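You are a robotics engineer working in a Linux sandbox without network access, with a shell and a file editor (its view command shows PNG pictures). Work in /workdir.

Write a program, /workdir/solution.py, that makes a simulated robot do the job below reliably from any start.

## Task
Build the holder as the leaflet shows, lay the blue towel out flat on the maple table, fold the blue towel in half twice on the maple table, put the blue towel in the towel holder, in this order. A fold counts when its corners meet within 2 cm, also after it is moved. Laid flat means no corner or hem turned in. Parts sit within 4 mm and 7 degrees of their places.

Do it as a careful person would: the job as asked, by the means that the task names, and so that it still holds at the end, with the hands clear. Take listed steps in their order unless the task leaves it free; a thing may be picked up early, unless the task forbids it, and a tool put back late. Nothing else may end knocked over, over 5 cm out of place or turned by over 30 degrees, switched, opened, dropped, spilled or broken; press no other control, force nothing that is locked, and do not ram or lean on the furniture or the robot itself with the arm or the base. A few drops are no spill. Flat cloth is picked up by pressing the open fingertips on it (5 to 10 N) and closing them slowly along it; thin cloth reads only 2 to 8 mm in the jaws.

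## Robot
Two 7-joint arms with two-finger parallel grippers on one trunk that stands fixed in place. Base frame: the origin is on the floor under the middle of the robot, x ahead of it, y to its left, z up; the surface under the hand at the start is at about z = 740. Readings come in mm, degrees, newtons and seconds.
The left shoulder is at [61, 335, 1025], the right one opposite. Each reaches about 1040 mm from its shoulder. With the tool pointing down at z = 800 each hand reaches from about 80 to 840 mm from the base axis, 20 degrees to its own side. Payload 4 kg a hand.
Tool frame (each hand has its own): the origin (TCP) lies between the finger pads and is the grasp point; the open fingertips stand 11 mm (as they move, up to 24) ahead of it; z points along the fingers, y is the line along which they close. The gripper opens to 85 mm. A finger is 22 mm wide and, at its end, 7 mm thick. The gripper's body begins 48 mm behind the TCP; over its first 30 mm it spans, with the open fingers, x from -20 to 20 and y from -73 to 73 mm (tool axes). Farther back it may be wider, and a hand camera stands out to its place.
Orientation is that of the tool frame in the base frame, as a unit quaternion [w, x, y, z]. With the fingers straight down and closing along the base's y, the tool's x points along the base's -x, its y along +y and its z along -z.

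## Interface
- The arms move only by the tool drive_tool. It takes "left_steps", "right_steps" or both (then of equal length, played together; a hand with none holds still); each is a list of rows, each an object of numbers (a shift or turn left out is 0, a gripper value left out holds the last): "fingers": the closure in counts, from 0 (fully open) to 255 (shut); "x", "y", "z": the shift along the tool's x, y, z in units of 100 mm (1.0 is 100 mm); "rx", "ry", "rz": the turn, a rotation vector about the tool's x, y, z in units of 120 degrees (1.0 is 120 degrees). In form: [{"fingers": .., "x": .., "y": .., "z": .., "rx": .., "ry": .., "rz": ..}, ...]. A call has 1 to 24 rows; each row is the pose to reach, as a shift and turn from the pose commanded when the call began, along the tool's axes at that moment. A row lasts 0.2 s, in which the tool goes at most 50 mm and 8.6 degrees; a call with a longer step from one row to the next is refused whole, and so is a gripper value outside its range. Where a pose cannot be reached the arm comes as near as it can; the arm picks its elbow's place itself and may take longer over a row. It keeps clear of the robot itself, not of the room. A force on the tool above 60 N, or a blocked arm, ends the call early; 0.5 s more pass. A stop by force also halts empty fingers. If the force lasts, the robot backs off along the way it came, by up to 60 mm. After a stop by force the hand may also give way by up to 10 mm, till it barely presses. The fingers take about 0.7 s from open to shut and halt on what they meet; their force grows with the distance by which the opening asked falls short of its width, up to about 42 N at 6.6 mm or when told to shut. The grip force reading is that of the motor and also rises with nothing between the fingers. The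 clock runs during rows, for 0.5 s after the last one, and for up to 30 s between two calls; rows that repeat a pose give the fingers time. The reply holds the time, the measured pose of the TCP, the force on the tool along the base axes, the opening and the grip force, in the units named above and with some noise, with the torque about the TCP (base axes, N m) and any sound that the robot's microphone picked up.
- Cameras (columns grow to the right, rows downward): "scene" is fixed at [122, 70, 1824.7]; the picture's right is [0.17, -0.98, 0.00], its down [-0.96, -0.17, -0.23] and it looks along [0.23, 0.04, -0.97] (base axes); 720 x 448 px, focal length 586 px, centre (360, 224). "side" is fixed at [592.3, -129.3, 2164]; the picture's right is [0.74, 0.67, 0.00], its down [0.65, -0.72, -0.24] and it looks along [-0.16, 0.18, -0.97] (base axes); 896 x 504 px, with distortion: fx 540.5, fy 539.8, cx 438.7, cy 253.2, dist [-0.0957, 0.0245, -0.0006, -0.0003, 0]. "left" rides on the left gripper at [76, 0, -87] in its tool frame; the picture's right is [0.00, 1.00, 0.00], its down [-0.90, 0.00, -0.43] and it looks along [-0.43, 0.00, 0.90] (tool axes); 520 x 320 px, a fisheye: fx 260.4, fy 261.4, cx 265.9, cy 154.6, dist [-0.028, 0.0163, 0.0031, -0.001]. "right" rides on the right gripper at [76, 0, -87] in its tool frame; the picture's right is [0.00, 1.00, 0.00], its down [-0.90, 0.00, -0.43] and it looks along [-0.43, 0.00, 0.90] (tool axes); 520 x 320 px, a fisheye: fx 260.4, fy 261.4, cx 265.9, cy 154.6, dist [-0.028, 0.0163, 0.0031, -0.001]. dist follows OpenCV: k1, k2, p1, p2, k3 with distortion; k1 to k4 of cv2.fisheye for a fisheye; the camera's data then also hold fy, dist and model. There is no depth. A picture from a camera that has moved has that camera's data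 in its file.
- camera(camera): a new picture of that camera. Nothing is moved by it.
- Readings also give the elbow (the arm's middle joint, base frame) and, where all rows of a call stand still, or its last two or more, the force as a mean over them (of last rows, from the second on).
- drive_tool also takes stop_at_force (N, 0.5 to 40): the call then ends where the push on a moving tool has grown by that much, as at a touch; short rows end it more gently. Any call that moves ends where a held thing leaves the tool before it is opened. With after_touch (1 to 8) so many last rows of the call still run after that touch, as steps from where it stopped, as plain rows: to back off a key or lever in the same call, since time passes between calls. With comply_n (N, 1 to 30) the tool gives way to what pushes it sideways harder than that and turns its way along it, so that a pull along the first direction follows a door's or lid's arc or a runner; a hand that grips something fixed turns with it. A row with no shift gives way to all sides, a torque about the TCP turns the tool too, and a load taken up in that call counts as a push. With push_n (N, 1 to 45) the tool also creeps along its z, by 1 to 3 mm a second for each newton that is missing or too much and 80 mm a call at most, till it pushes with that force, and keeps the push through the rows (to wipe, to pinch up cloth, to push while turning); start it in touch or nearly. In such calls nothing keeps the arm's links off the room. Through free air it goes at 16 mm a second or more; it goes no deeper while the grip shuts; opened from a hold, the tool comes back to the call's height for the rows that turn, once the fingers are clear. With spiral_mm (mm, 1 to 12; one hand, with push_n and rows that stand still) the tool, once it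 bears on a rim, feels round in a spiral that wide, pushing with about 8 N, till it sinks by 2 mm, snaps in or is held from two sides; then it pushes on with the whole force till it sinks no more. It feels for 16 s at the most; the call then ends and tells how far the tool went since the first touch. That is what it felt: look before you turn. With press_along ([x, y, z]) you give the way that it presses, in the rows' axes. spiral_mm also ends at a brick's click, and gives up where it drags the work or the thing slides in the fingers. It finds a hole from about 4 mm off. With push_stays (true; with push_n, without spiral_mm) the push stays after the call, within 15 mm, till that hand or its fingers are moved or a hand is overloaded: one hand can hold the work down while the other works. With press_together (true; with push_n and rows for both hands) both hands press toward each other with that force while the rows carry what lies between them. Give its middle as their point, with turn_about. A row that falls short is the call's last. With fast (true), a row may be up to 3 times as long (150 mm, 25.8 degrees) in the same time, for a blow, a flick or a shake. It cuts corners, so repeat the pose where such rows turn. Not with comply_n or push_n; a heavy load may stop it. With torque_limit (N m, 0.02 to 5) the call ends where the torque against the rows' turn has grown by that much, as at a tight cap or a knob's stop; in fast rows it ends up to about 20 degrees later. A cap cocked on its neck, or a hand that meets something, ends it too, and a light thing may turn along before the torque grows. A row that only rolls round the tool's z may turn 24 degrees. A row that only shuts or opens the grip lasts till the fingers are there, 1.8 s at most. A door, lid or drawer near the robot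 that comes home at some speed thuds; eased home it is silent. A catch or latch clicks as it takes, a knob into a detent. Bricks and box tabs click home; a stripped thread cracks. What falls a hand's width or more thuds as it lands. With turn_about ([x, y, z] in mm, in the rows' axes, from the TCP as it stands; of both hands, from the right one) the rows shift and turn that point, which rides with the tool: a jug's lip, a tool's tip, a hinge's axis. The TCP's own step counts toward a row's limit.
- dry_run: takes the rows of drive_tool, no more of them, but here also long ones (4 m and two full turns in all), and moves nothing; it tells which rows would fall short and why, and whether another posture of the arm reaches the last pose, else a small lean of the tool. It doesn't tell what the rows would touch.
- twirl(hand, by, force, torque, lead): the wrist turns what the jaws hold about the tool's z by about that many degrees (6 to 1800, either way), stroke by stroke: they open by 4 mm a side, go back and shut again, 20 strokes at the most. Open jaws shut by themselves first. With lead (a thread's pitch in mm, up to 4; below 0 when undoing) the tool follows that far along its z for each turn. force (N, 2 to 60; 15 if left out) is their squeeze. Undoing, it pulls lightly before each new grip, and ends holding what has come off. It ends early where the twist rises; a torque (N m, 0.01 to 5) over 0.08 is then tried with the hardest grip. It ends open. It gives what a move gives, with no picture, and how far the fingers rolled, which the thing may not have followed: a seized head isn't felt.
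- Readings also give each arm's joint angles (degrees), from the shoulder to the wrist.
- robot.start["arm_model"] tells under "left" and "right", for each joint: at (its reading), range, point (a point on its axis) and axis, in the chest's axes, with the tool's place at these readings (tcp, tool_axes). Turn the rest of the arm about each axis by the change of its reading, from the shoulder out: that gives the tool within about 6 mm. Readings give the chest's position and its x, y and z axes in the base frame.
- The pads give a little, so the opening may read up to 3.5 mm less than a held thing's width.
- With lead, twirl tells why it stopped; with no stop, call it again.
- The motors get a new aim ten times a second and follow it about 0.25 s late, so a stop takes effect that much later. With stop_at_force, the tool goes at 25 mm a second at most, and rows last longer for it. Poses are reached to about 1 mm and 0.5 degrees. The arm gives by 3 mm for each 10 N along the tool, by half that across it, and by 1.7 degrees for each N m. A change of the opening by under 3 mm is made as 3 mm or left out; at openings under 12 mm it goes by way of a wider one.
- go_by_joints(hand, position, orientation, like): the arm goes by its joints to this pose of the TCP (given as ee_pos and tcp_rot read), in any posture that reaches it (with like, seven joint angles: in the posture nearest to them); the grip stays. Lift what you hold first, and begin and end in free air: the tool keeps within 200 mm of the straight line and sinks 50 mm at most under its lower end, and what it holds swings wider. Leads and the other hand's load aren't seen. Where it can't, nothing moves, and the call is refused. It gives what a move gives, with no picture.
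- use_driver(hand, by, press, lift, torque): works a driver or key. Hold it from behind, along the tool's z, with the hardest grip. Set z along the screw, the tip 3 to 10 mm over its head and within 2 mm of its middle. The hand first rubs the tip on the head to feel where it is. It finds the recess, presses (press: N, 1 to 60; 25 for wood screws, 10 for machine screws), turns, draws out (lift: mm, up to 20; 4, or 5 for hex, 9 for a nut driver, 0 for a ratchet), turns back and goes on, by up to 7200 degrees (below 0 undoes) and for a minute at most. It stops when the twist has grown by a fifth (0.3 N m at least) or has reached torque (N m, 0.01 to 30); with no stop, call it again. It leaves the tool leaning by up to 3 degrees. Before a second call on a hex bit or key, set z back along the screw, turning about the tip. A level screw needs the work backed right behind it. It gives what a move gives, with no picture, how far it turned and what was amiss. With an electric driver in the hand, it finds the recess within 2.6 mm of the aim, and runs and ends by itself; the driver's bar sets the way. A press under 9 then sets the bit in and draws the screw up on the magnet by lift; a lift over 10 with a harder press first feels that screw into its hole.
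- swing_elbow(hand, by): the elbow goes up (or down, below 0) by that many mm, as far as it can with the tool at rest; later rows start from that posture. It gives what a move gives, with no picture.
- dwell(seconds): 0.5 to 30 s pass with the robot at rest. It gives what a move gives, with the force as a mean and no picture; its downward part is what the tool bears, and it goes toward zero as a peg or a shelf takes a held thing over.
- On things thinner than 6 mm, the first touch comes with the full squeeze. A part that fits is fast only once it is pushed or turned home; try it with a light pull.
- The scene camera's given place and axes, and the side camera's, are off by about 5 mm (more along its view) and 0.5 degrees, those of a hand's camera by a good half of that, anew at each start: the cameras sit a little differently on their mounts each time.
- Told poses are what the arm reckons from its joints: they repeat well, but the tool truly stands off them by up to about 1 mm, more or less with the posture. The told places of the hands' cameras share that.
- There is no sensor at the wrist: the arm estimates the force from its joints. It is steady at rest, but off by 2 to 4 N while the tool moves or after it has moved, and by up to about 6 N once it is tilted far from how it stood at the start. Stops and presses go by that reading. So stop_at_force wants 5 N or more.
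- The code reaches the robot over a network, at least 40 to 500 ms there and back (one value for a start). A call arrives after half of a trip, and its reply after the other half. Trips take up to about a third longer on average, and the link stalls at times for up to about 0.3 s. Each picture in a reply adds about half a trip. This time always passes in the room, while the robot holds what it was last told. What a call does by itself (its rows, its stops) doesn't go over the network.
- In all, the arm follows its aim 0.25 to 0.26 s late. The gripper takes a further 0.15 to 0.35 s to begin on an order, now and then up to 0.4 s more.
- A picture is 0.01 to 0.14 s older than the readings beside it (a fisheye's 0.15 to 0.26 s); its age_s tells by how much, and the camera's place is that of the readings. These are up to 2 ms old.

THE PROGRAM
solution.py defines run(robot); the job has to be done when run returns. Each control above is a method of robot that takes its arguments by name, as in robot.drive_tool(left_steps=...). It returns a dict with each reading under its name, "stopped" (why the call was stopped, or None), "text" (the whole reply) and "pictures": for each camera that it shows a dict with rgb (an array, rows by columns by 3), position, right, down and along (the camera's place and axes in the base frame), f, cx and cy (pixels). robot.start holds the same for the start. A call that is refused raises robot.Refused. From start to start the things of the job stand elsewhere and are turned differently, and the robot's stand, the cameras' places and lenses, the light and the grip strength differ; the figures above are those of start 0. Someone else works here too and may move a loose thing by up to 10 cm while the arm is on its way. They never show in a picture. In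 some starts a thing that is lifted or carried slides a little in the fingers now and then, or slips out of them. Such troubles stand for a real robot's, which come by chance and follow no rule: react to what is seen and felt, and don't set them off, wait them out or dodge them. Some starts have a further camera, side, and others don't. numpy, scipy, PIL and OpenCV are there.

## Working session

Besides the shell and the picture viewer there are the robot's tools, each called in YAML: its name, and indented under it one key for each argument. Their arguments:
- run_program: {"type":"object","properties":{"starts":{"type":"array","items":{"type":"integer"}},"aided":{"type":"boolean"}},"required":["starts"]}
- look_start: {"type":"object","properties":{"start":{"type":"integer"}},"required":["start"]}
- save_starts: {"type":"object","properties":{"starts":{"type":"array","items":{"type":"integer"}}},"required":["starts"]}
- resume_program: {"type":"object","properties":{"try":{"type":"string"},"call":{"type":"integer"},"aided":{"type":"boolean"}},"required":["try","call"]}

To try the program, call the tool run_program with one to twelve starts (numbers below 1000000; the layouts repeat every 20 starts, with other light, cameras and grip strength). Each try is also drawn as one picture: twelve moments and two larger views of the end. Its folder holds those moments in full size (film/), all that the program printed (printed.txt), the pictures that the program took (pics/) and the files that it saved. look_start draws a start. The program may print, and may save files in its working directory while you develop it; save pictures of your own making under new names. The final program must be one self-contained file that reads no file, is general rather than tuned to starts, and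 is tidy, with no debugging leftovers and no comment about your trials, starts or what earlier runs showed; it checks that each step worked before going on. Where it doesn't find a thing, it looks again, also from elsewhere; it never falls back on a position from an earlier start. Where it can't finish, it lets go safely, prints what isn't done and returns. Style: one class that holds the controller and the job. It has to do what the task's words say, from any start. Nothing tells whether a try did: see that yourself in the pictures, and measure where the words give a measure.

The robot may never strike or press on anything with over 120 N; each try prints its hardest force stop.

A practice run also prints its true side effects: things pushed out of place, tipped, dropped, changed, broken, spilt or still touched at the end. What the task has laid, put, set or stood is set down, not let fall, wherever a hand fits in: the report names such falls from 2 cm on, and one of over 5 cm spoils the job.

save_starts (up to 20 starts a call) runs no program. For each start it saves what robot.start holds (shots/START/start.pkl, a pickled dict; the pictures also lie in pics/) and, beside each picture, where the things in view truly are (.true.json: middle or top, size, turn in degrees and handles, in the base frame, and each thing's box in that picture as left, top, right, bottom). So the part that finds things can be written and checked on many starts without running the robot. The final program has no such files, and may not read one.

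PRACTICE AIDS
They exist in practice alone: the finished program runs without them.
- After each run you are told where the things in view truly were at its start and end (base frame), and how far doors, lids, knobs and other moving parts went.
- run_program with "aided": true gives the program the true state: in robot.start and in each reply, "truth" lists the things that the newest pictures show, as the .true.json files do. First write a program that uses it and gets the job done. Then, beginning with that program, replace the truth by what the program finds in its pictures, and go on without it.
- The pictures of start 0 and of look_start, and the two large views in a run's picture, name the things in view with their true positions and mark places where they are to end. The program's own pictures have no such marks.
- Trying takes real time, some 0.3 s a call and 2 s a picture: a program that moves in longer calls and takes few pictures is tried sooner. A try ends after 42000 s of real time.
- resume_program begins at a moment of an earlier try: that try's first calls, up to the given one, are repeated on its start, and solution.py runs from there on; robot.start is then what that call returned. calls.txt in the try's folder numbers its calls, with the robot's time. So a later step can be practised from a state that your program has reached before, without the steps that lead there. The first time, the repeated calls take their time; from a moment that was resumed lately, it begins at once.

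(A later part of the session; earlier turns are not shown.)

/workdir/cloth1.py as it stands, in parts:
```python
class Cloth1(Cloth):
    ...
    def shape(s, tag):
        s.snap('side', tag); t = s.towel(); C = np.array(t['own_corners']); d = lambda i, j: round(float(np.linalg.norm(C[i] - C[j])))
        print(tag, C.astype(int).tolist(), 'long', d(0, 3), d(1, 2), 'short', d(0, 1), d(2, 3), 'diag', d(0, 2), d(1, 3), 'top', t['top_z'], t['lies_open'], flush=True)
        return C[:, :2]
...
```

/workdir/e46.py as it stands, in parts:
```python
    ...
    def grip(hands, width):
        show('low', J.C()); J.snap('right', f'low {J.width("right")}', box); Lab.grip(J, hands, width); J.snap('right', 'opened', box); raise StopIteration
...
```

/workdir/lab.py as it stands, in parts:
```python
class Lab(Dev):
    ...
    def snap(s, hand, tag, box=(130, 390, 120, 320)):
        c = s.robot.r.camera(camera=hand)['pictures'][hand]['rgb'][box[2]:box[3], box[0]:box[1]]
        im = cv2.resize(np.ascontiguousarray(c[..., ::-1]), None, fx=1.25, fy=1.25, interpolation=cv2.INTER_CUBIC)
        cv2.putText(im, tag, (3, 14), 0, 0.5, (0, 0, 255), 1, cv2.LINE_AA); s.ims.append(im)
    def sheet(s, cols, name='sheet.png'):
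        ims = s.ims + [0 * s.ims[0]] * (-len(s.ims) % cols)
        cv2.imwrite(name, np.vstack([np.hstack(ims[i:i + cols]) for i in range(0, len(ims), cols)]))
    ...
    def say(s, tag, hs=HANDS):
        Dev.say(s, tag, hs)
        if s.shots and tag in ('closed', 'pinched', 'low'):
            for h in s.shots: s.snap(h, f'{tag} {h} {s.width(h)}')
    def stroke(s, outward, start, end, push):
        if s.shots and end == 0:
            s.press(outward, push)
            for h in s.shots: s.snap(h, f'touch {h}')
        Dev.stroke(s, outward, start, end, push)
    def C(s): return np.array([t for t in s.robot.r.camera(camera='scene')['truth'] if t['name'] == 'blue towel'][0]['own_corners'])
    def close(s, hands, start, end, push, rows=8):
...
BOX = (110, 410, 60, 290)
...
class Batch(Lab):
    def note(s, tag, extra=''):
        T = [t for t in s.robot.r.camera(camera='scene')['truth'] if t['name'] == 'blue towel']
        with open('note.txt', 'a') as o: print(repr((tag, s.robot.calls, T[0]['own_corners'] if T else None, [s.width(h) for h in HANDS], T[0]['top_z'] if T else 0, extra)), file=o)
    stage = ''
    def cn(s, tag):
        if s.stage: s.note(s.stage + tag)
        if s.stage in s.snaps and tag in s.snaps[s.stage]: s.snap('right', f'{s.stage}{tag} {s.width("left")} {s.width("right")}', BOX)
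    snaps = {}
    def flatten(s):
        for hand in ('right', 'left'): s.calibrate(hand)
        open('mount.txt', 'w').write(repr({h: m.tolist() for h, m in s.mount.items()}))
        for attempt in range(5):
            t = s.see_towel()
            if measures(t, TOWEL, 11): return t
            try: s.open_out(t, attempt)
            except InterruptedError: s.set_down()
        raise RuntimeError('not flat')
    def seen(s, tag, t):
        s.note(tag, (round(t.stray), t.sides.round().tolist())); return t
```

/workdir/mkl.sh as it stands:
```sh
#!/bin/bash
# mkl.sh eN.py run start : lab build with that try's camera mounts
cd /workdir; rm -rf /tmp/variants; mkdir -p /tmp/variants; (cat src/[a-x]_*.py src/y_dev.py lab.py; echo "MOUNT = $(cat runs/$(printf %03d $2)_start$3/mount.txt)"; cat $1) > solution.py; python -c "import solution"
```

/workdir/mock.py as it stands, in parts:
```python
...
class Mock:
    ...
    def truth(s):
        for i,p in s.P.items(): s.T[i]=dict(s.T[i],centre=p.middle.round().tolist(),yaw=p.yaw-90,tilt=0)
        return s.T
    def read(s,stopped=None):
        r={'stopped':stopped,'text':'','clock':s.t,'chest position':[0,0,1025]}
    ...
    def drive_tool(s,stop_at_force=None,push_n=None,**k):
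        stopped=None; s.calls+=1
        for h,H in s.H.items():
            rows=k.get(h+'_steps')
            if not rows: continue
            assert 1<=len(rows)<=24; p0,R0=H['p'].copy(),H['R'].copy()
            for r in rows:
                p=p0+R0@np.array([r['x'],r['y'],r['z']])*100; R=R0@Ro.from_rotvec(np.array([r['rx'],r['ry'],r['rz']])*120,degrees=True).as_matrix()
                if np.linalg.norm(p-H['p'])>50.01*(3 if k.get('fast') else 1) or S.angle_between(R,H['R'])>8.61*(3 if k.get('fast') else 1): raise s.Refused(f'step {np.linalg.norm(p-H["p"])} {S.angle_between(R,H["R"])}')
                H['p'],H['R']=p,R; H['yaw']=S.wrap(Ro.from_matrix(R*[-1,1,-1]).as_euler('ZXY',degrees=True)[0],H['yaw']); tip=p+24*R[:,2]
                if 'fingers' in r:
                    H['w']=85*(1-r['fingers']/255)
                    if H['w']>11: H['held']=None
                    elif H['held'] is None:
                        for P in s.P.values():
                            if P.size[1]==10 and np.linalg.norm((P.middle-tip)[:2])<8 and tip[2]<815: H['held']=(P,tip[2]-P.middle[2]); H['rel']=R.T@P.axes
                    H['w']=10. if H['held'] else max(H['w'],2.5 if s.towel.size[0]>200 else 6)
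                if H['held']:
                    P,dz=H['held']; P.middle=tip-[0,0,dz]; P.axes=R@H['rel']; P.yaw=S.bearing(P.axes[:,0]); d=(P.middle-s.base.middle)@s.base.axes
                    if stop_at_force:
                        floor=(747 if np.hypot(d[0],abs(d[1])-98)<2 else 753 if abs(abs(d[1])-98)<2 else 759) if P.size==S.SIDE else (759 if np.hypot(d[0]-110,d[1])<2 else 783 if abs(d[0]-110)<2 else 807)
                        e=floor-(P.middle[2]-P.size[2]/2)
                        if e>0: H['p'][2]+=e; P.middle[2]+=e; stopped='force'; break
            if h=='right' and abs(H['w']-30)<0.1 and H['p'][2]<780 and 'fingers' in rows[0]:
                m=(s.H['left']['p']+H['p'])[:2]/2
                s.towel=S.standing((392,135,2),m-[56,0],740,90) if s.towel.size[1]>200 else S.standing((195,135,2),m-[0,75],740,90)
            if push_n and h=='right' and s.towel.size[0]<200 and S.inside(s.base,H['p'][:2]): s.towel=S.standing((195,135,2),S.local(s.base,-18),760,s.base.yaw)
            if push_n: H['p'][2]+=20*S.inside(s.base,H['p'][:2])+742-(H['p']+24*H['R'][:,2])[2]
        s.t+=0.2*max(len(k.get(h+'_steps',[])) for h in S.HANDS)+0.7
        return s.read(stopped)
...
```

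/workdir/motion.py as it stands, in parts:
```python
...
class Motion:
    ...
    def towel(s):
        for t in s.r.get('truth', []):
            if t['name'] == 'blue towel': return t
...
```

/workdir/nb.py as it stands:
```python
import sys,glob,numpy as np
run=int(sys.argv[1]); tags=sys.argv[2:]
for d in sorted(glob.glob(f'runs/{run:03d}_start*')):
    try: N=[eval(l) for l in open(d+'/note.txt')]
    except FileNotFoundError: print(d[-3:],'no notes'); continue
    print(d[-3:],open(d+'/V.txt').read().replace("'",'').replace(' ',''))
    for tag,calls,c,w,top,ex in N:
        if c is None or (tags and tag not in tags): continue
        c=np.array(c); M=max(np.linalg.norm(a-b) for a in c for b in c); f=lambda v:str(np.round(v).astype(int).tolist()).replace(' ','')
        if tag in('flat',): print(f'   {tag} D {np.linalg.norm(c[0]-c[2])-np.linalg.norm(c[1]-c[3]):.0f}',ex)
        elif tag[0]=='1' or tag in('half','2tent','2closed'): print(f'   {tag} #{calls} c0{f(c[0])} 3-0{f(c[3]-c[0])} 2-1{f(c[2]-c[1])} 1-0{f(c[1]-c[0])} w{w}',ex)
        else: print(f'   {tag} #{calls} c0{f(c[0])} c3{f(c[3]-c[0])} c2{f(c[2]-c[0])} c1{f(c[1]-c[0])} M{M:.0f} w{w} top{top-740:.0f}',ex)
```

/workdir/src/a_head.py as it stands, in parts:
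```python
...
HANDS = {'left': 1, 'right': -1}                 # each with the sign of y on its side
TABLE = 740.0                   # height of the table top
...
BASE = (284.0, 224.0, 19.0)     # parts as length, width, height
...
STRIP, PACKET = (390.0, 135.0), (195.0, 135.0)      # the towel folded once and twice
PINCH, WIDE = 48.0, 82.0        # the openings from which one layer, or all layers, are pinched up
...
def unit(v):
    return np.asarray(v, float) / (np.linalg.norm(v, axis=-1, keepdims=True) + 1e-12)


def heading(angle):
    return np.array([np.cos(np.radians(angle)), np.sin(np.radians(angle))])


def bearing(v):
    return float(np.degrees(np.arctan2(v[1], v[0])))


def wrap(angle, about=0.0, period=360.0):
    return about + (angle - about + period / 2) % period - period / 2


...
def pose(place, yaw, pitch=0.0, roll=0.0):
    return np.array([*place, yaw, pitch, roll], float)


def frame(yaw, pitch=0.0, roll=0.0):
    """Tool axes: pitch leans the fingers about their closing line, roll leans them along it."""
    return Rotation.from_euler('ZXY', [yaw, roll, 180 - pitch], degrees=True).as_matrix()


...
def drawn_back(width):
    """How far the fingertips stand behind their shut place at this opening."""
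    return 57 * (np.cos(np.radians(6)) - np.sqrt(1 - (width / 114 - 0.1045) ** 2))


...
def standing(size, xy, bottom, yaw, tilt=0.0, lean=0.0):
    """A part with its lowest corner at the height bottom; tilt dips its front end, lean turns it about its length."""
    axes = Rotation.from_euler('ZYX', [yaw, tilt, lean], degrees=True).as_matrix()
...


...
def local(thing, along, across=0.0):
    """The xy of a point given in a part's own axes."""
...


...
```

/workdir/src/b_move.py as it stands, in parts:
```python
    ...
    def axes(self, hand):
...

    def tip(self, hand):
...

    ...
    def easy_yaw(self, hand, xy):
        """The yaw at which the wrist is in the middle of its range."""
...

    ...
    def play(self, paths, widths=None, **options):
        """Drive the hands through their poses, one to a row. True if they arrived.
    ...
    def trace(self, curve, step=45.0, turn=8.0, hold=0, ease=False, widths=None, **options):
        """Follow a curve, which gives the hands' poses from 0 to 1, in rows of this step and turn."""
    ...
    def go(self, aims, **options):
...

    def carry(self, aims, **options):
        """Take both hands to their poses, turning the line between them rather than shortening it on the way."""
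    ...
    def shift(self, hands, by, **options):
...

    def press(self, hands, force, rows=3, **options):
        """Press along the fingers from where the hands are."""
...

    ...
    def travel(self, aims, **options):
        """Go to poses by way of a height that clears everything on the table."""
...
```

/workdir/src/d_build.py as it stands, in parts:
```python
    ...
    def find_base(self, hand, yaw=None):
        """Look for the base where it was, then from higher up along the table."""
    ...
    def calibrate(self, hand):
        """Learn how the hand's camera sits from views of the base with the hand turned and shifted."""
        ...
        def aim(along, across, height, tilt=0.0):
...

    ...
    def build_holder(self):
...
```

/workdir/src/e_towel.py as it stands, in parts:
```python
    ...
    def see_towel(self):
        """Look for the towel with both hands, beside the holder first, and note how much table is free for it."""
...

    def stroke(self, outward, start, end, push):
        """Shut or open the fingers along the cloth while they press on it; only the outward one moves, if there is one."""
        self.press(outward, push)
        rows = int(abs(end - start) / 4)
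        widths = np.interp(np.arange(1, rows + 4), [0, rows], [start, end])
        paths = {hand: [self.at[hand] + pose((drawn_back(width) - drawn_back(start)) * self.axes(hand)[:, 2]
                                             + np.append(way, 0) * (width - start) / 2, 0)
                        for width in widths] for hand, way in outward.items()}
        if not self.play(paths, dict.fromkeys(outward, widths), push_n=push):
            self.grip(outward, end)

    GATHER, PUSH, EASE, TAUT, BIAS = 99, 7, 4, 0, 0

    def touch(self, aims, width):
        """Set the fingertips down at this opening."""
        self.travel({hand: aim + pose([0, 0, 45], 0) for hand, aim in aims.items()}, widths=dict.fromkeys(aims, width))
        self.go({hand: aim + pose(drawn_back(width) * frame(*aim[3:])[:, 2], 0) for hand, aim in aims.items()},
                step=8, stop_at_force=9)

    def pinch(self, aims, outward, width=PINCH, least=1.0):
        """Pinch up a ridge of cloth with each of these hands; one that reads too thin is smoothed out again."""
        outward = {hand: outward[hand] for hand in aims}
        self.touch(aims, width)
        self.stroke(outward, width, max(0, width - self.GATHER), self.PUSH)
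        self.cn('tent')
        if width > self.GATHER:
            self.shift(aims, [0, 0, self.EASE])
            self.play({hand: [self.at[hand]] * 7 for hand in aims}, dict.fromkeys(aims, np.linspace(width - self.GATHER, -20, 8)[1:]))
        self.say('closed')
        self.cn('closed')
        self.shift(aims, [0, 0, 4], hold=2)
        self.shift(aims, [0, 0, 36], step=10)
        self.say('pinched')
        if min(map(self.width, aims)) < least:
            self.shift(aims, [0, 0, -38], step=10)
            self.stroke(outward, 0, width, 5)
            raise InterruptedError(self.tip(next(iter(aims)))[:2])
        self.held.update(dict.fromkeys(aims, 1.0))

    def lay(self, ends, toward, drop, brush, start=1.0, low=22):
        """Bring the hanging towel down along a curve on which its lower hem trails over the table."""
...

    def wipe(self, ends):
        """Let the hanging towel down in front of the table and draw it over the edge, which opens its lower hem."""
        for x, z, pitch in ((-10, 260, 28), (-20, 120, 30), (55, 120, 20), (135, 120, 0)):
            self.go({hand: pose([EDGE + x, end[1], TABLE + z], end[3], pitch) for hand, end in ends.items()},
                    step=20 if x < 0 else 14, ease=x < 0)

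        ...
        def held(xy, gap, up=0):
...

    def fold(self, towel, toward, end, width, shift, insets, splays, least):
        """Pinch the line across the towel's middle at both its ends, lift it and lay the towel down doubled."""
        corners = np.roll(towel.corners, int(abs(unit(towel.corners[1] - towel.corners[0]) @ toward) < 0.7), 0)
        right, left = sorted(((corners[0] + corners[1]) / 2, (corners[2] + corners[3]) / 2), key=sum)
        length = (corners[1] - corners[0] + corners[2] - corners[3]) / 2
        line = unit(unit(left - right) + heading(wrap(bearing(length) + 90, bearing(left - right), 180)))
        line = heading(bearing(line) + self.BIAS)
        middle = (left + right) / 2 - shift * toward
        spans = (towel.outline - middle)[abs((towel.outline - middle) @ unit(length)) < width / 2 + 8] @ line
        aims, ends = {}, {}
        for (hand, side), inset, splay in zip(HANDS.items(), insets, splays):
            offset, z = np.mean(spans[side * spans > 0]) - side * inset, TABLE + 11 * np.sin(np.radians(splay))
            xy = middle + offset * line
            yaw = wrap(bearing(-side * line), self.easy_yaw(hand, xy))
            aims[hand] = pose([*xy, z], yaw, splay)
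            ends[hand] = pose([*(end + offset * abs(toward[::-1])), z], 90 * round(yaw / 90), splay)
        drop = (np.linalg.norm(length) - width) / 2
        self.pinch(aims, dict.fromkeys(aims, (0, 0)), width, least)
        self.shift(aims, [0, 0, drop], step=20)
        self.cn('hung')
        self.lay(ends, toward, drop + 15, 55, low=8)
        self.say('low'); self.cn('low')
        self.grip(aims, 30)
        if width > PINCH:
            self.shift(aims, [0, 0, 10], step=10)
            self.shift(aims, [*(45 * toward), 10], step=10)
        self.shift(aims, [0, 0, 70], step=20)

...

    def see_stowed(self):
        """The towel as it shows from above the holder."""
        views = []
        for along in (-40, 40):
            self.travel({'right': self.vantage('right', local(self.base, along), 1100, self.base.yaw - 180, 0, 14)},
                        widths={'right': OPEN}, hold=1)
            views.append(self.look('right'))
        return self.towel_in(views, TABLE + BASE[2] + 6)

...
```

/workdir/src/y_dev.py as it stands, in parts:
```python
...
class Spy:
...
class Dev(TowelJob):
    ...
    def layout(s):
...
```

```bash
cd /workdir; python nb.py 72 flat half 2tent 2closed 2hung packet 3hung stowed
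```

```text
200 {bias:0,taut1:0,pinch:(58,42,7),inset:17,taut2:0,stow:(15,54)}
   flat D 8 (4, [271.0, 388.0, 277.0, 393.0])
   half #103 c0[543,53,742] 3-0[-8,1,-1] 2-1[-9,7,0] 1-0[-275,-2,-1] w[85.1, 85.1] (8, [281.0, 193.0, 277.0, 196.0])
   2tent #108 c0[519,50,743] 3-0[-5,3,-2] 2-1[-10,5,0] 1-0[-229,0,-2] w[15.9, 15.9] 
   2closed #110 c0[510,41,742] 3-0[4,8,-1] 2-1[-18,6,-1] 1-0[-211,5,0] w[5.5, 5.5] 
   2hung #113 c0[395,44,786] c3[-2,8,-11] c2[-3,7,-11] c1[-6,1,9] M22 w[5.5, 4.1] top180 
   packet #126 c0[333,42,741] c3[-13,9,0] c2[-18,7,1] c1[-1,3,6] M19 w[85.1, 85.1] top20 (9, [194.0, 142.0, 202.0, 135.0])
   3hung #139 c0[447,198,791] c3[-124,-4,60] c2[-135,-16,65] c1[-113,-23,64] M151 w[85.1, 5.2] top274 
   stowed #153 c0[242,-308,749] c3[26,131,11] c2[26,145,11] c1[29,128,14] M148 w[85.1, 85.1] top42 (25, [194.0, 220.0, 133.0, 204.0])
201 {bias:0.8,taut1:1,pinch:(48,34,6),inset:17,taut2:1,stow:(15,54)}
   flat D 9 (6, [268.0, 393.0, 272.0, 388.0])
   half #103 c0[542,53,743] 3-0[-4,5,-2] 2-1[-5,4,-1] 1-0[-273,2,-1] w[85.3, 85.3] (5, [193.0, 274.0, 194.0, 275.0])
   2tent #108 c0[525,52,743] 3-0[-2,4,-2] 2-1[-5,2,-1] 1-0[-236,1,-1] w[13.2, 13.6] 
   2closed #110 c0[523,53,743] 3-0[-1,2,-2] 2-1[-5,2,-1] 1-0[-237,2,-1] w[4.3, 4.8] 
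   2hung #113 c0[411,49,780] c3[-1,6,-5] c2[-8,9,-2] c1[-22,10,6] M25 w[2.0, 4.8] top176 
   packet #124 c0[325,49,741] c3[-12,11,0] c2[-14,10,1] c1[-12,11,3] M17 w[85.3, 85.3] top19 (9, [134.0, 195.0, 137.0, 199.0])
   3hung #137 c0[336,172,825] c3[-13,4,13] c2[-19,7,30] c1[-21,2,39] M44 w[85.3, 6.4] top279 
   stowed #151 c0[238,-200,759] c3[64,72,1] c2[87,86,1] c1[95,84,3] M127 w[85.3, 85.3] top53 (43, [208.0, 142.0, 199.0, 167.0])
202 {bias:-0.8,taut1:0,pinch:(58,42,7),inset:30,taut2:1,stow:(15,54)}
   flat D 8 (7, [272.0, 390.0, 276.0, 393.0])
   half #103 c0[540,43,743] 3-0[-4,8,-2] 2-1[-7,6,0] 1-0[-272,2,-2] w[85.2, 85.2] (8, [194.0, 276.0, 196.0, 279.0])
   2tent #108 c0[515,40,743] 3-0[11,11,-2] 2-1[-7,3,-1] 1-0[-225,5,-1] w[16.0, 15.5] 
   2closed #110 c0[502,25,741] 3-0[24,22,0] 2-1[-9,1,-1] 1-0[-195,6,1] w[5.2, 6.0] 
   2hung #113 c0[401,27,798] c3[3,30,-48] c2[-3,11,-18] c1[-9,9,-2] M57 w[5.2, 5.2] top171 
   packet #126 c0[369,16,741] c3[-32,36,0] c2[-33,16,0] c1[-24,16,2] M48 w[85.2, 84.8] top31 (13, [201.0, 152.0, 207.0, 135.0])
   3hung #139 c0[361,162,817] c3[-38,18,44] c2[-46,0,47] c1[-37,-7,47] M66 w[85.2, 9.5] top276 
   stowed #153 c0[230,-155,760] c3[42,14,0] c2[46,39,0] c1[48,36,2] M60 w[85.2, 84.8] top46 (24, [207.0, 141.0, 198.0, 145.0])
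203 {bias:0,taut1:1,pinch:(48,34,6),inset:30,taut2:0,stow:(15,54)}
   flat D 5 (7, [273.0, 392.0, 275.0, 394.0])
   half #103 c0[543,50,743] 3-0[-3,6,-2] 2-1[-7,4,0] 1-0[-272,2,-2] w[85.1, 84.7] (7, [193.0, 278.0, 196.0, 280.0])
   2tent #108 c0[530,55,742] 3-0[5,8,-1] 2-1[-12,4,0] 1-0[-244,0,-1] w[13.7, 14.1] 
   2closed #110 c0[525,53,743] 3-0[12,12,-2] 2-1[-18,7,0] 1-0[-241,15,-2] w[3.4, 1.9] 
   2hung #113 c0[411,52,782] c3[47,91,-41] c2[-38,96,-41] c1[-32,22,6] M115 w[3.4, 1.9] top179 
   packet #124 c0[352,40,742] c3[16,98,-1] c2[-91,126,2] c1[-27,29,-1] M155 w[85.1, 85.1] top35 (59, [202.0, 206.0, 205.0, 166.0])
   3hung #137 c0[360,180,816] c3[-30,48,72] c2[-88,36,102] c1[-29,-1,49] M139 w[85.1, 6.1] top277 
   stowed #151 c0[263,-142,760] c3[100,-36,0] c2[110,28,-5] c1[54,7,0] M114 w[85.1, 85.1] top47 (43, [204.0, 181.0, 211.0, 183.0])
204 {bias:0.8,taut1:0,pinch:(58,42,7),inset:17,taut2:1,stow:(-6,50)}
   flat D 6 (7, [272.0, 391.0, 273.0, 391.0])
   half #101 c0[539,56,743] 3-0[-2,10,-2] 2-1[-5,8,0] 1-0[-271,4,-2] w[85.2, 85.2] (6, [196.0, 274.0, 194.0, 280.0])
   2tent #106 c0[512,56,742] 3-0[6,14,-1] 2-1[-5,6,0] 1-0[-223,4,-1] w[16.8, 15.5] 
   2closed #108 c0[513,61,742] 3-0[6,14,-1] 2-1[-5,6,0] 1-0[-228,0,-1] w[12.0, 6.5] 
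   2hung #111 c0[419,66,780] c3[-2,10,-4] c2[-22,1,-5] c1[-28,1,10] M31 w[11.5, 6.5] top179 
   packet #124 c0[334,65,741] c3[-14,13,0] c2[-16,1,0] c1[-12,-1,1] M19 w[85.2, 85.2] top27 (9, [144.0, 193.0, 147.0, 200.0])
205 {bias:-0.8,taut1:1,pinch:(48,34,6),inset:17,taut2:1,stow:(-6,50)}
   flat D 11 (5, [270.0, 390.0, 277.0, 393.0])
   half #101 c0[540,44,743] 3-0[-7,4,-2] 2-1[-12,4,0] 1-0[-271,4,-2] w[84.8, 84.8] (5, [277.0, 197.0, 279.0, 195.0])
   2tent #106 c0[522,43,743] 3-0[-3,3,-2] 2-1[-11,2,0] 1-0[-236,6,-2] w[13.2, 13.2] 
   2closed #108 c0[518,42,741] 3-0[2,5,0] 2-1[-10,3,0] 1-0[-233,7,0] w[4.8, 2.4] 
   2hung #111 c0[392,53,779] c3[74,97,-38] c2[-47,87,-38] c1[-6,2,13] M134 w[4.8, 2.4] top179 
   packet #122 c0[324,50,741] c3[47,114,0] c2[-63,118,0] c1[-1,8,1] M134 w[85.3, 85.3] top45 (48, [166.0, 202.0, 176.0, 201.0])
206 {bias:0,taut1:0,pinch:(58,42,7),inset:30,taut2:0,stow:(-6,50)}
   flat D 9 (9, [274.0, 394.0, 273.0, 389.0])
   half #101 c0[542,64,743] 3-0[-5,8,-2] 2-1[-7,8,0] 1-0[-272,8,-2] w[85.0, 84.6] (8, [192.0, 280.0, 196.0, 277.0])
   2tent #106 c0[509,60,742] 3-0[9,11,-1] 2-1[-6,5,0] 1-0[-218,11,-1] w[15.2, 15.2] 
   2closed #108 c0[499,55,741] 3-0[21,18,0] 2-1[-22,8,0] 1-0[-194,19,0] w[5.5, 3.5] 
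   2hung #111 c0[427,56,803] c3[2,33,-31] c2[-7,31,-28] c1[-17,25,-6] M45 w[2.7, 3.5] top179 
   packet #124 c0[376,55,741] c3[-52,39,0] c2[-59,30,0] c1[-40,21,0] M66 w[85.0, 85.0] top24 (14, [168.0, 197.0, 136.0, 201.0])
207 {bias:0.8,taut1:1,pinch:(48,34,6),inset:30,taut2:1,stow:(-6,50)}
   flat D 14 (11, [272.0, 391.0, 274.0, 392.0])
   half #103 c0[541,48,743] 3-0[-5,5,-2] 2-1[-12,2,-12] 1-0[-268,6,10] w[85.1, 85.1] (9, [194.0, 280.0, 195.0, 276.0])
   2tent #108 c0[527,50,742] 3-0[-6,4,-1] 2-1[-12,0,-12] 1-0[-235,4,11] w[14.4, 14.1] 
   2closed #110 c0[524,49,743] 3-0[-3,4,-2] 2-1[-11,0,-12] 1-0[-223,-4,10] w[3.4, 4.9] 
   2hung #113 c0[403,51,782] c3[-2,7,-1] c2[-10,7,-2] c1[-26,8,11] M29 w[3.4, 4.6] top182 
   packet #124 c0[323,48,741] c3[-3,4,1] c2[-9,1,1] c1[0,4,16] M18 w[85.1, 85.1] top28 (10, [133.0, 187.0, 143.0, 200.0])
208 {bias:-0.8,taut1:0,pinch:(58,42,7),inset:17,taut2:1,stow:(-6,70)}
   flat D 12 (5, [273.0, 391.0, 272.0, 393.0])
   half #103 c0[542,6,743] 3-0[-8,9,-2] 2-1[-8,6,0] 1-0[-274,4,-2] w[85.2, 85.2] (8, [278.0, 195.0, 277.0, 194.0])
   2tent #108 c0[520,6,743] 3-0[-3,12,-2] 2-1[-9,6,0] 1-0[-230,6,-2] w[15.1, 14.9] 
   2closed #110 c0[522,20,742] 3-0[-1,10,-1] 2-1[-11,3,-1] 1-0[-227,-2,0] w[2.9, 4.1] 
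   2hung #113 c0[423,25,779] c3[-1,12,-3] c2[-7,6,-6] c1[-23,-2,12] M30 w[2.9, 4.1] top182 
   packet #126 c0[346,40,741] c3[-18,14,0] c2[-22,-5,0] c1[-8,-10,1] M26 w[84.7, 85.2] top24 (8, [146.0, 198.0, 152.0, 199.0])
   3hung #137 c0[382,156,820] c3[-24,3,24] c2[-31,0,16] c1[-19,-12,21] M35 w[84.7, 4.1] top292 
   stowed #151 c0[277,-197,760] c3[17,21,0] c2[5,35,0] c1[3,20,4] M35 w[84.7, 85.2] top49 (6, [198.0, 149.0, 187.0, 156.0])
209 {bias:0,taut1:1,pinch:(48,34,6),inset:17,taut2:0,stow:(-6,70)}
   flat D 4 (10, [270.0, 388.0, 274.0, 391.0])
   half #103 c0[541,47,743] 3-0[-5,5,-2] 2-1[-5,6,0] 1-0[-273,4,-2] w[85.3, 84.8] (7, [193.0, 280.0, 194.0, 278.0])
   2tent #108 c0[525,48,743] 3-0[-3,3,-2] 2-1[-5,4,-1] 1-0[-238,4,-1] w[13.2, 13.2] 
   2closed #110 c0[523,50,742] 3-0[1,3,-1] 2-1[-6,3,-1] 1-0[-239,4,0] w[2.4, 2.4] 
   2hung #113 c0[414,51,782] c3[58,128,-41] c2[-69,68,-41] c1[-15,5,11] M152 w[2.4, 2.4] top181 
   packet #124 c0[326,53,741] c3[56,174,0] c2[5,105,0] c1[-11,7,0] M183 w[84.8, 85.3] top36 (22, [145.0, 229.0, 147.0, 241.0])
   3hung #135 c0[347,214,790] c3[-7,44,131] c2[-56,23,75] c1[-21,-9,30] M138 w[84.8, 4.3] top287 
   stowed #149 c0[239,-196,753] c3[148,-2,7] c2[58,57,7] c1[9,20,5] M148 w[84.8, 84.8] top56 (28, [199.0, 197.0, 147.0, 215.0])
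210 {bias:0.8,taut1:0,pinch:(58,42,7),inset:30,taut2:1,stow:(-6,70)}
   flat D 12 (9, [272.0, 392.0, 276.0, 392.0])
   half #128 c0[542,33,743] 3-0[-2,9,-2] 2-1[-10,4,-20] 1-0[-268,7,18] w[85.3, 85.3] (10, [193.0, 278.0, 192.0, 280.0])
   2tent #133 c0[521,38,741] 3-0[1,10,0] 2-1[-10,0,-20] 1-0[-225,6,20] w[16.0, 16.0] 
   2closed #135 c0[521,46,743] 3-0[5,14,-2] 2-1[-22,6,-12] 1-0[-213,-3,10] w[4.1, 3.6] 
   2hung #138 c0[405,37,802] c3[9,35,-37] c2[-10,14,-23] c1[-30,11,-2] M58 w[4.1, 3.6] top187 
   packet #151 c0[369,25,741] c3[-37,30,0] c2[-39,18,0] c1[-6,3,16] M48 w[85.3, 85.3] top38 (12, [147.0, 198.0, 141.0, 186.0])
   3hung #162 c0[380,167,810] c3[-48,13,47] c2[-65,-28,63] c1[-29,-30,44] M95 w[85.3, 9.7] top289 
   stowed #176 c0[251,-355,741] c3[1,42,15] c2[78,234,18] c1[49,195,36] M247 w[85.3, 85.3] top50 (24, [205.0, 166.0, 190.0, 257.0])
211 {bias:-0.8,taut1:1,pinch:(48,34,6),inset:30,taut2:1,stow:(-6,70)}
   flat D 8 (8, [270.0, 392.0, 276.0, 392.0])
   half #103 c0[544,42,742] 3-0[-5,4,-1] 2-1[-8,5,0] 1-0[-272,0,-1] w[85.3, 85.3] (9, [194.0, 279.0, 196.0, 277.0])
   2tent #108 c0[532,43,742] 3-0[-5,2,-1] 2-1[-8,3,0] 1-0[-242,-1,-1] w[14.0, 13.7] 
   2closed #110 c0[525,41,743] 3-0[-3,3,-2] 2-1[-12,3,0] 1-0[-228,0,-2] w[3.6, 4.3] 
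   2hung #113 c0[412,43,778] c3[-1,14,-8] c2[-13,11,-8] c1[-17,5,12] M27 w[3.6, 3.6] top180 
   packet #124 c0[325,35,742] c3[-17,17,-1] c2[-20,14,0] c1[-2,8,2] M24 w[85.3, 85.3] top22 (10, [145.0, 197.0, 138.0, 197.0])
   3hung #135 c0[365,175,816] c3[-35,0,29] c2[-34,-16,29] c1[-12,-23,38] M47 w[85.3, 7.2] top282 
   stowed #149 c0[238,-197,762] c3[22,34,-2] c2[17,35,-2] c1[25,26,1] M41 w[85.3, 85.3] top51 (13, [152.0, 190.0, 136.0, 183.0])
```

```bash
cd /workdir; python - <<'E'
import cv2,numpy as np
rows=[]
for s in (201,202,204,207,211,208):
    im=cv2.imread(f'runs/072_start{s}/sheet.png'); h,w=im.shape[0]//(2 if im.shape[0]>400 else 1),im.shape[1]//5
    T=[im[r*h:(r+1)*h,c*w:(c+1)*w] for r in range(im.shape[0]//h) for c in range(5)]
    T=(T+[0*T[0]]*10)[:10]
    rows.append(np.hstack([cv2.resize(T[i][:240,20:-20],None,fx=0.72,fy=0.72,interpolation=cv2.INTER_AREA) for i in (0,1,2,3,4,5,6,9)]))
cv2.imwrite('v/a.png',np.vstack(rows))
E
```

```text
(no output)
```

View /workdir/v/a.png

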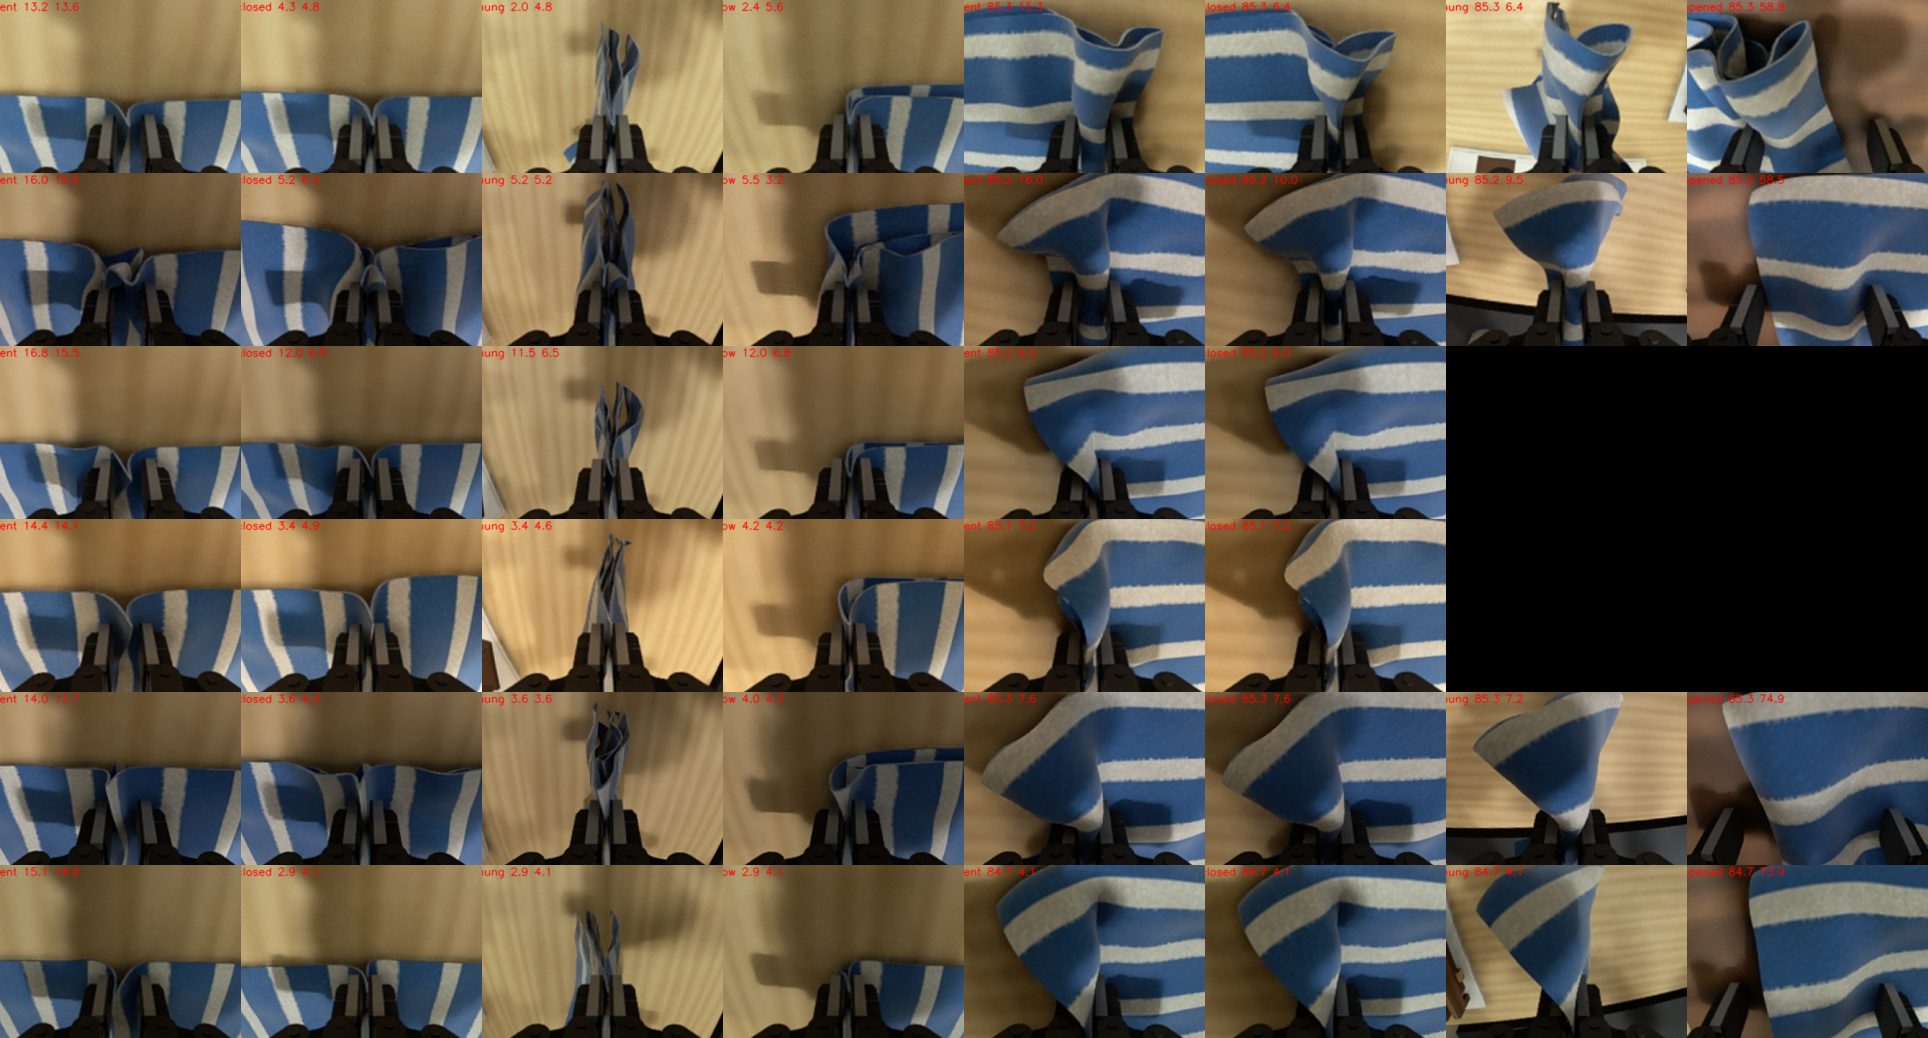

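```bash
cd /workdir; for s in 204 205 206 207 208 209; do grep -E "^(closed|pinched)" runs/072_start$s/say.txt | tail -n 2 | sed -e 's/l:.*r:/r:/' | cut -c1-90 | tr '\n' ' '; echo; done; grep -n "^    def \|^def " src/*.py | wc -l
```

```text
closed #132 t300(1032)  r: [385.6 216.1 743.2] F[-1.6, 2.7, 7.0] w6.0 pinched #134 t304(1049)  r: [386.4 214.4 779.4] F[-1.7, 2.1, 0.5] w3.2 
closed #130 t319(1049)  r: [367.  213.9 743.5] F[-0.7, 0.4, 6.9] w3.2 pinched #132 t324(1074)  r: [366.9 212.5 779.4] F[-0.4, -1.7, -0.9] w3.2 
closed #132 t292(1053)  r: [392.3 225.5 744.2] F[-1.0, 2.1, 6.7] w3.1 pinched #134 t295(1069)  r: [392.4 224.2 781.1] F[-1.5, -1.0, -0.9] w3.1 
closed #132 t342(1139)  r: [380.6 198.3 746.3] F[1.8, 2.1, 8.0] w7.2 pinched #134 t348(1167)  r: [378.3 196.9 780. ] F[0.2, -0.7, -0.2] w3.4 
closed #134 t284(1017)  r: [416.  155.9 742.8] F[0.2, 2.6, 6.5] w4.1 pinched #136 t288(1039)  r: [416.1 154.7 778.9] F[0.1, 1.1, -0.2] w4.1 
closed #132 t299(1063)  r: [375.1 222.9 744.8] F[-2.4, 1.9, 7.5] w6.4 pinched #134 t302(1083)  r: [374.7 222.1 781.7] F[0.6, 0.5, 0.2] w4.3 
109
```

```bash
cd /workdir; cp src/e_towel.py old/e_towel_072.py; python - <<'E'
p='src/e_towel.py'; s=open(p).read()
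a=s.index('    def stroke(self'); b=s.index('    def wipe(self')
s=s[:a]+'''    def stroke(self, outward, start, end, push):
        """Shut or open the fingers along the cloth while they press on it; only the outward one moves, if there is one."""
        self.press(outward, push)
        start, end = (value if isinstance(value, dict) else dict.fromkeys(outward, value) for value in (start, end))
        rows = int(max(abs(end[hand] - start[hand]) for hand in outward) / 4)
        widths = {hand: np.interp(np.arange(1, rows + 4), [0, rows], [start[hand], end[hand]]) for hand in outward}
        paths = {hand: [self.at[hand] + pose((drawn_back(width) - drawn_back(start[hand])) * self.axes(hand)[:, 2]
                                             + np.append(way, 0) * (width - start[hand]) / 2, 0)
                        for width in widths[hand]] for hand, way in outward.items()}
        if not self.play(paths, widths, push_n=push):
            self.grip(outward, min(end.values()))

    GAP, PUSH, EASE = 0, 7, 7

    def touch(self, aims, width):
        """Set the fingertips down at this opening."""
        width = width if isinstance(width, dict) else dict.fromkeys(aims, width)
        self.travel({hand: aim + pose([0, 0, 45], 0) for hand, aim in aims.items()}, widths=width)
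        self.go({hand: aim + pose(drawn_back(width[hand]) * frame(*aim[3:])[:, 2], 0) for hand, aim in aims.items()},
                step=8, stop_at_force=9)

    def pinch(self, aims, outward, width=PINCH):
        """Pinch up a ridge of cloth with each of these hands; one that reads too thin is smoothed out again."""
        outward = {hand: outward[hand] for hand in aims}
        self.touch(aims, width)
        self.cn('touch')
        self.stroke(outward, width, self.GAP, self.PUSH)
        if self.GAP:
            self.cn('tent')
            self.shift(aims, [0, 0, self.EASE])
            self.play({hand: [self.at[hand]] * 7 for hand in aims}, dict.fromkeys(aims, np.linspace(self.GAP, -20, 8)[1:]))
        self.say('closed')
        self.cn('closed')
        self.shift(aims, [0, 0, 4], hold=2)
        self.shift(aims, [0, 0, 36], step=10)
        self.say('pinched')
        if min(map(self.width, aims)) < 1:
            self.shift(aims, [0, 0, -38], step=10)
            self.stroke(outward, 0, width, 5)
            raise InterruptedError(self.tip(next(iter(aims)))[:2])
        self.held.update(dict.fromkeys(aims, 1.0))

    def lay(self, ends, toward, drop, brush, start=1.0, low=22, taut=False):
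        """Bring the hanging towel down along a curve on which its lower hem trails over the table."""
        def curve(u, above=0):
            high = start * (1 - u)
            back = drop * high + brush * (0.2 * high + 0.8 * high ** 3) if taut else (drop + brush) * high ** 1.6
            return {hand: end + pose([*(-back * toward), drop * high + low * u + above], 0) for hand, end in ends.items()}
        if start == 1:
            self.go(curve(0, 25), step=22, ease=True, hold=3)
        self.go(curve(0), step=16)
        self.trace(curve, step=20, ease=True)

'''+s[b:]
a=s.index('    def fold(self'); b=s.index('    def see_stowed')
s=s[:a]+'''    def crease_down(self, ends, toward, drop, brush, sweep):
        """Lay the towel down by its crease, let go and sweep the standing crease over."""
        self.lay(ends, toward, drop, brush, low=8, taut=True)
        self.say('low'); self.cn('low')
        self.grip(HANDS, 24)
        if sweep:
            self.shift(HANDS, [0, 0, 10], step=10)
            self.shift(HANDS, [*(sweep * toward), 10], step=10)
        self.shift(HANDS, [0, 0, 70], step=20)

    def fold(self, towel, toward, end, widths, shift, insets, splay, sweep):
        """Pinch the line across the towel's middle at both its ends, lift it and lay the towel down doubled."""
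        corners = np.roll(towel.corners, int(abs(unit(towel.corners[1] - towel.corners[0]) @ toward) < 0.7), 0)
        right, left = sorted(((corners[0] + corners[1]) / 2, (corners[2] + corners[3]) / 2), key=sum)
        length = (corners[1] - corners[0] + corners[2] - corners[3]) / 2
        line = unit(unit(left - right) + heading(wrap(bearing(length) + 90, bearing(left - right), 180)))
        middle = (left + right) / 2 - shift * toward
        spans = (towel.outline - middle)[abs((towel.outline - middle) @ unit(length)) < 35] @ line
        aims, ends = {}, {}
        for (hand, side), inset in zip(HANDS.items(), insets):
            offset, z = np.mean(spans[side * spans > 0]) - side * inset, TABLE + 11 * np.sin(np.radians(splay))
            xy = middle + offset * line
            yaw = wrap(bearing(-side * line), self.easy_yaw(hand, xy))
            aims[hand] = pose([*xy, z], yaw, splay)
            ends[hand] = pose([*(end + offset * abs(toward[::-1])), z], 90 * round(yaw / 90), splay)
        drop = (np.linalg.norm(length) - widths[0]) / 2
        self.pinch(aims, dict.fromkeys(aims, (0, 0)), dict(zip(HANDS, widths)))
        self.shift(aims, [0, 0, drop], step=20)
        self.cn('hung')
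        self.crease_down(ends, toward, drop + 15, 55, sweep)

    def stow(self, towel, bite=44, insets=(17, 22)):
        """Push the packet's last crease up into the jaws and lay the packet into the holder over its left wall."""
        self.find_base('right')
        right, left = sorted(sorted(towel.corners, key=lambda corner: corner[0])[:2], key=lambda corner: corner[1])
        line, middle = unit(left - right), (left + right) / 2
        outward, toward = heading(bearing(line) + 90), heading(self.base.yaw - 90)
        aims, ends = {}, {}
        for (hand, side), inset, pitch in zip(HANDS.items(), insets, (0, 18)):
            offset, z = side * (np.linalg.norm(left - right) / 2 - inset), TABLE + 11 * np.sin(np.radians(pitch))
            aims[hand] = pose([*(middle + offset * line + (8 - bite) / 2 * outward), z], bearing(line) - 360, pitch, -2)
            ends[hand] = pose([*local(self.base, -28 - offset, bite - 72), z + BASE[2]], self.base.yaw - 180, pitch)
        self.pinch(aims, dict.fromkeys(HANDS, outward), bite + 8)
        drop = PACKET[1] - bite + 25
        self.shift(HANDS, [0, 0, drop + 50], step=20)
        self.cn('hung')
        self.carry({hand: end + pose([*(-(drop + 45) * toward), drop + 70], 0) for hand, end in ends.items()}, step=22, ease=True)
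        self.say('over'); self.cn('over')
        self.crease_down(ends, toward, drop, 45, 30)

'''+s[b:]
open(p,'w').write(s)
E
python - <<'E'
p='/workdir/lab.py'; s=open(p).read()
s=s.replace("""s.snap('right', f'{s.stage}{tag} {s.width("left")} {s.width("right")}', BOX)""","""[s.snap(h, f'  {s.stage}{tag} {s.width(h)}', (130, 390, 100, 290)) for h in HANDS]""")
s=s.replace("""        for hand in ('right', 'left'): s.calibrate(hand)
        open(""","""        if s.assemble: s.build_holder(); s.say('BUILT', [])
        else: [s.calibrate(hand) for hand in ('right', 'left')]
        open(""").replace("    snaps = {}\n","""    snaps = {}; assemble = False
    def install(s, name):
        Lab.install(s, name)
    def find_slat(s, *a):
        if s.robot.calls > 230: raise RuntimeError('slow assembly')
        return Lab.find_slat(s, *a)
""")
a=s.index("    def stroke(s, outward, start, end, push):"); b=s.index("    def C(s)"); s=s[:a]+s[b:]
open(p,'w').write(s)
E
cat > e56.py <<'E'
def run(robot):
    J = Batch(Spy(robot)); k = J.layout() % 12; J.snaps = {'2': ('closed', 'hung'), '3': ('touch', 'closed', 'hung', 'low')}; J.assemble = True
    V = dict(pinch=((56, 56, 14), (52, 52, 0), (52, 64, 0))[k % 3], inset=(15, 36)[k // 3 % 2], bite=(44, 54)[k // 6])
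    open('V.txt', 'w').write(repr(V))
    try:
        t = J.seen('flat', J.flatten())
        J.stage = '1'
        J.fold(t, np.array([0, -1]), np.array([400, J.lane[0] + 95]), (PINCH, PINCH), 3, (13.5, 13.5), 0, 0)
        t = J.seen('half', J.see_towel())
        J.stage = '2'; J.GAP = V['pinch'][2]
        J.fold(t, np.array([-1, 0]), np.array([365, t.middle[1]]), V['pinch'][:2], 0, (16, V['inset']), 6, 40)
        t = J.seen('packet', J.see_towel())
        J.stage = '3'; J.GAP = 0
        J.stow(t, V['bite']); J.seen('stowed', J.see_stowed())
    except (RuntimeError, InterruptedError, robot.Refused) as e: print('FAILED', repr(e))
    finally:
        if J.ims: J.sheet(12)
    if k == 0: raise SystemError
E
sed -n 70,95p mock.py | cut -c1-220; ./mkl.sh e56.py 58 153; python - <<'E'
import numpy as np, sys
sys.path.insert(0,'/workdir'); import solution as S
R=S.frame(-270,18,-2); y=R[:,1]*np.sign(R[:2,1]@[-1,0]); print('outer finger dz',(25*y)[2].round(2),'wrist',(-300*R[:,2]).round(),'cam',R[:,0].round(1))
E
```

```text
        at=lambda z:o+D*((z-o[2])/np.minimum(D[...,2],-1e-3))[...,None]
        im=np.zeros((320,520,3))+[215,180,120]; G=at(742); m=S.inside(s.towel,G[...,:2]); im[m]=[60,110,170]
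        im[m&(((G[...,:2]-s.towel.middle[:2])@S.heading(s.towel.yaw+90)+120)%39.5<13)]=[215,210,195]
        for P in sorted(s.P.values(),key=lambda P:(P.size[1]==10,-np.linalg.norm(P.middle-o))):
            im[S.hits(P,o,o+D)]=[225,220,205] if P.size[1]==140 else [80,50,32]; G=at(P.middle[2]+P.size[2]/2)[...,:2]
            if P.size[1]!=140: im[S.inside(P,G)]=[150,105,75]
            if P.size==S.SIDE: im[S.inside(S.standing((12,10,1),S.local(P,110),0,P.yaw),G)]=[40,25,15]
            if P.size==S.BASE:
                for sg in (1,-1): im[S.inside(S.standing(S.GROOVE,S.local(P,0,sg*98),0,P.yaw),G)]=[40,22,15]
        if s.towel.middle[2]>755: im[S.inside(s.towel,at(765)[...,:2])]=[60,110,170]
        return {'truth':s.truth(),'pictures':{camera:dict(rgb=im.astype(np.uint8),position=o,right=A[:,0],down=A[:,1],along=A[:,2],f=260,fy=260,cx=260,cy=160,dist=[0,0,0,0])}}
os.makedirs('/tmp/mock',exist_ok=True); os.chdir('/tmp/mock')
for n in sys.argv[1:]:
    m=Mock(int(n)); out=io.StringIO()
    try:
        with contextlib.redirect_stdout(out): S.run(m)
    except Exception: out.write('CRASH '+traceback.format_exc()[-900:])
    L=out.getvalue().split('\n'); bad=[i for i,l in enumerate(L) if 'CRASH' in l]
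    print(n,'t',round(m.t),'calls',m.calls,'pics',m.pics,*(L if os.environ.get('V') else [l for l in L if 'MOCK' in l or 'FAIL' in l or 'ot done' in l][:8]+(L[bad[0]:] if bad else [])),sep='\n' if bad or os.environ.get('
outer finger dz -0.87 wrist [-10. -93. 285.] cam [ 0.  -1.  -0.3]
```

```bash
cd /workdir; python - <<'E'
s=open('mock.py').read()
a=s.index("            if h=='right' and abs(H['w']-30)"); b=s.index("            if push_n: H['p'][2]+=")
s=s[:a]+"""            if h=='right' and abs(H['w']-24)<0.1 and H['p'][2]<805 and 'fingers' in rows[0] and s.H['left']['p'][2]<805 and abs(s.H['left']['w']-24)<0.1:
                m=(s.H['left']['p']+H['p'])[:2]/2; L=s.towel.size[0]
                s.towel=S.standing((275,195,2),m+[0,75],740,0) if L>300 else S.standing((195,135,2),m+[45,0],740,90) if L>250 else S.standing((195,135,2),S.local(s.base,-25),760,s.base.yaw)
"""+s[b:]
s=s.replace("return s.T\n","return [dict(t,own_corners=t.get('own_corners',[[0,0,0]]*4)) for t in s.T]\n",1)
open('mock.py','w').write(s)
E
(timeout 280 python mock.py 4 8 > /tmp/m1.txt 2>&1 &  timeout 280 python mock.py 13 1 > /tmp/m2.txt 2>&1; wait); cat /tmp/m1.txt /tmp/m2.txt | cut -c1-400; tail -n 4 /tmp/mock/say.txt | cut -c1-160
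```

```text
4 t 309 calls 143 pics 64
8 t 312 calls 144 pics 65
13 t 318 calls 148 pics 68
1 t 311 calls 144 pics 65
pinched #166 t289(20)  l: [388.5 185.7 779.9] F[0, 0, 0] w6 r: [387.2  32.3 780. ] F[0, 0, 0] w6
over #168 t295(21)  l: [339.9 -53.3 945. ] F[0, 0, 0] w6 r: [ 486.4 -100.9  948.4] F[0, 0, 0] w6
low #171 t302(21)  l: [ 290.1 -206.4  767. ] F[0, 0, 0] w6 r: [ 436.7 -254.1  770.4] F[0, 0, 0] w6
SEE p36 stray 2 sides [194. 134. 193. 133.] mid [ 377. -205.] | open 0.27 top 811 L 96 171 S 103 196 D 272 68 [[458,46,1],[402,133,1],[352,297,1],[470,141,1]] #
```

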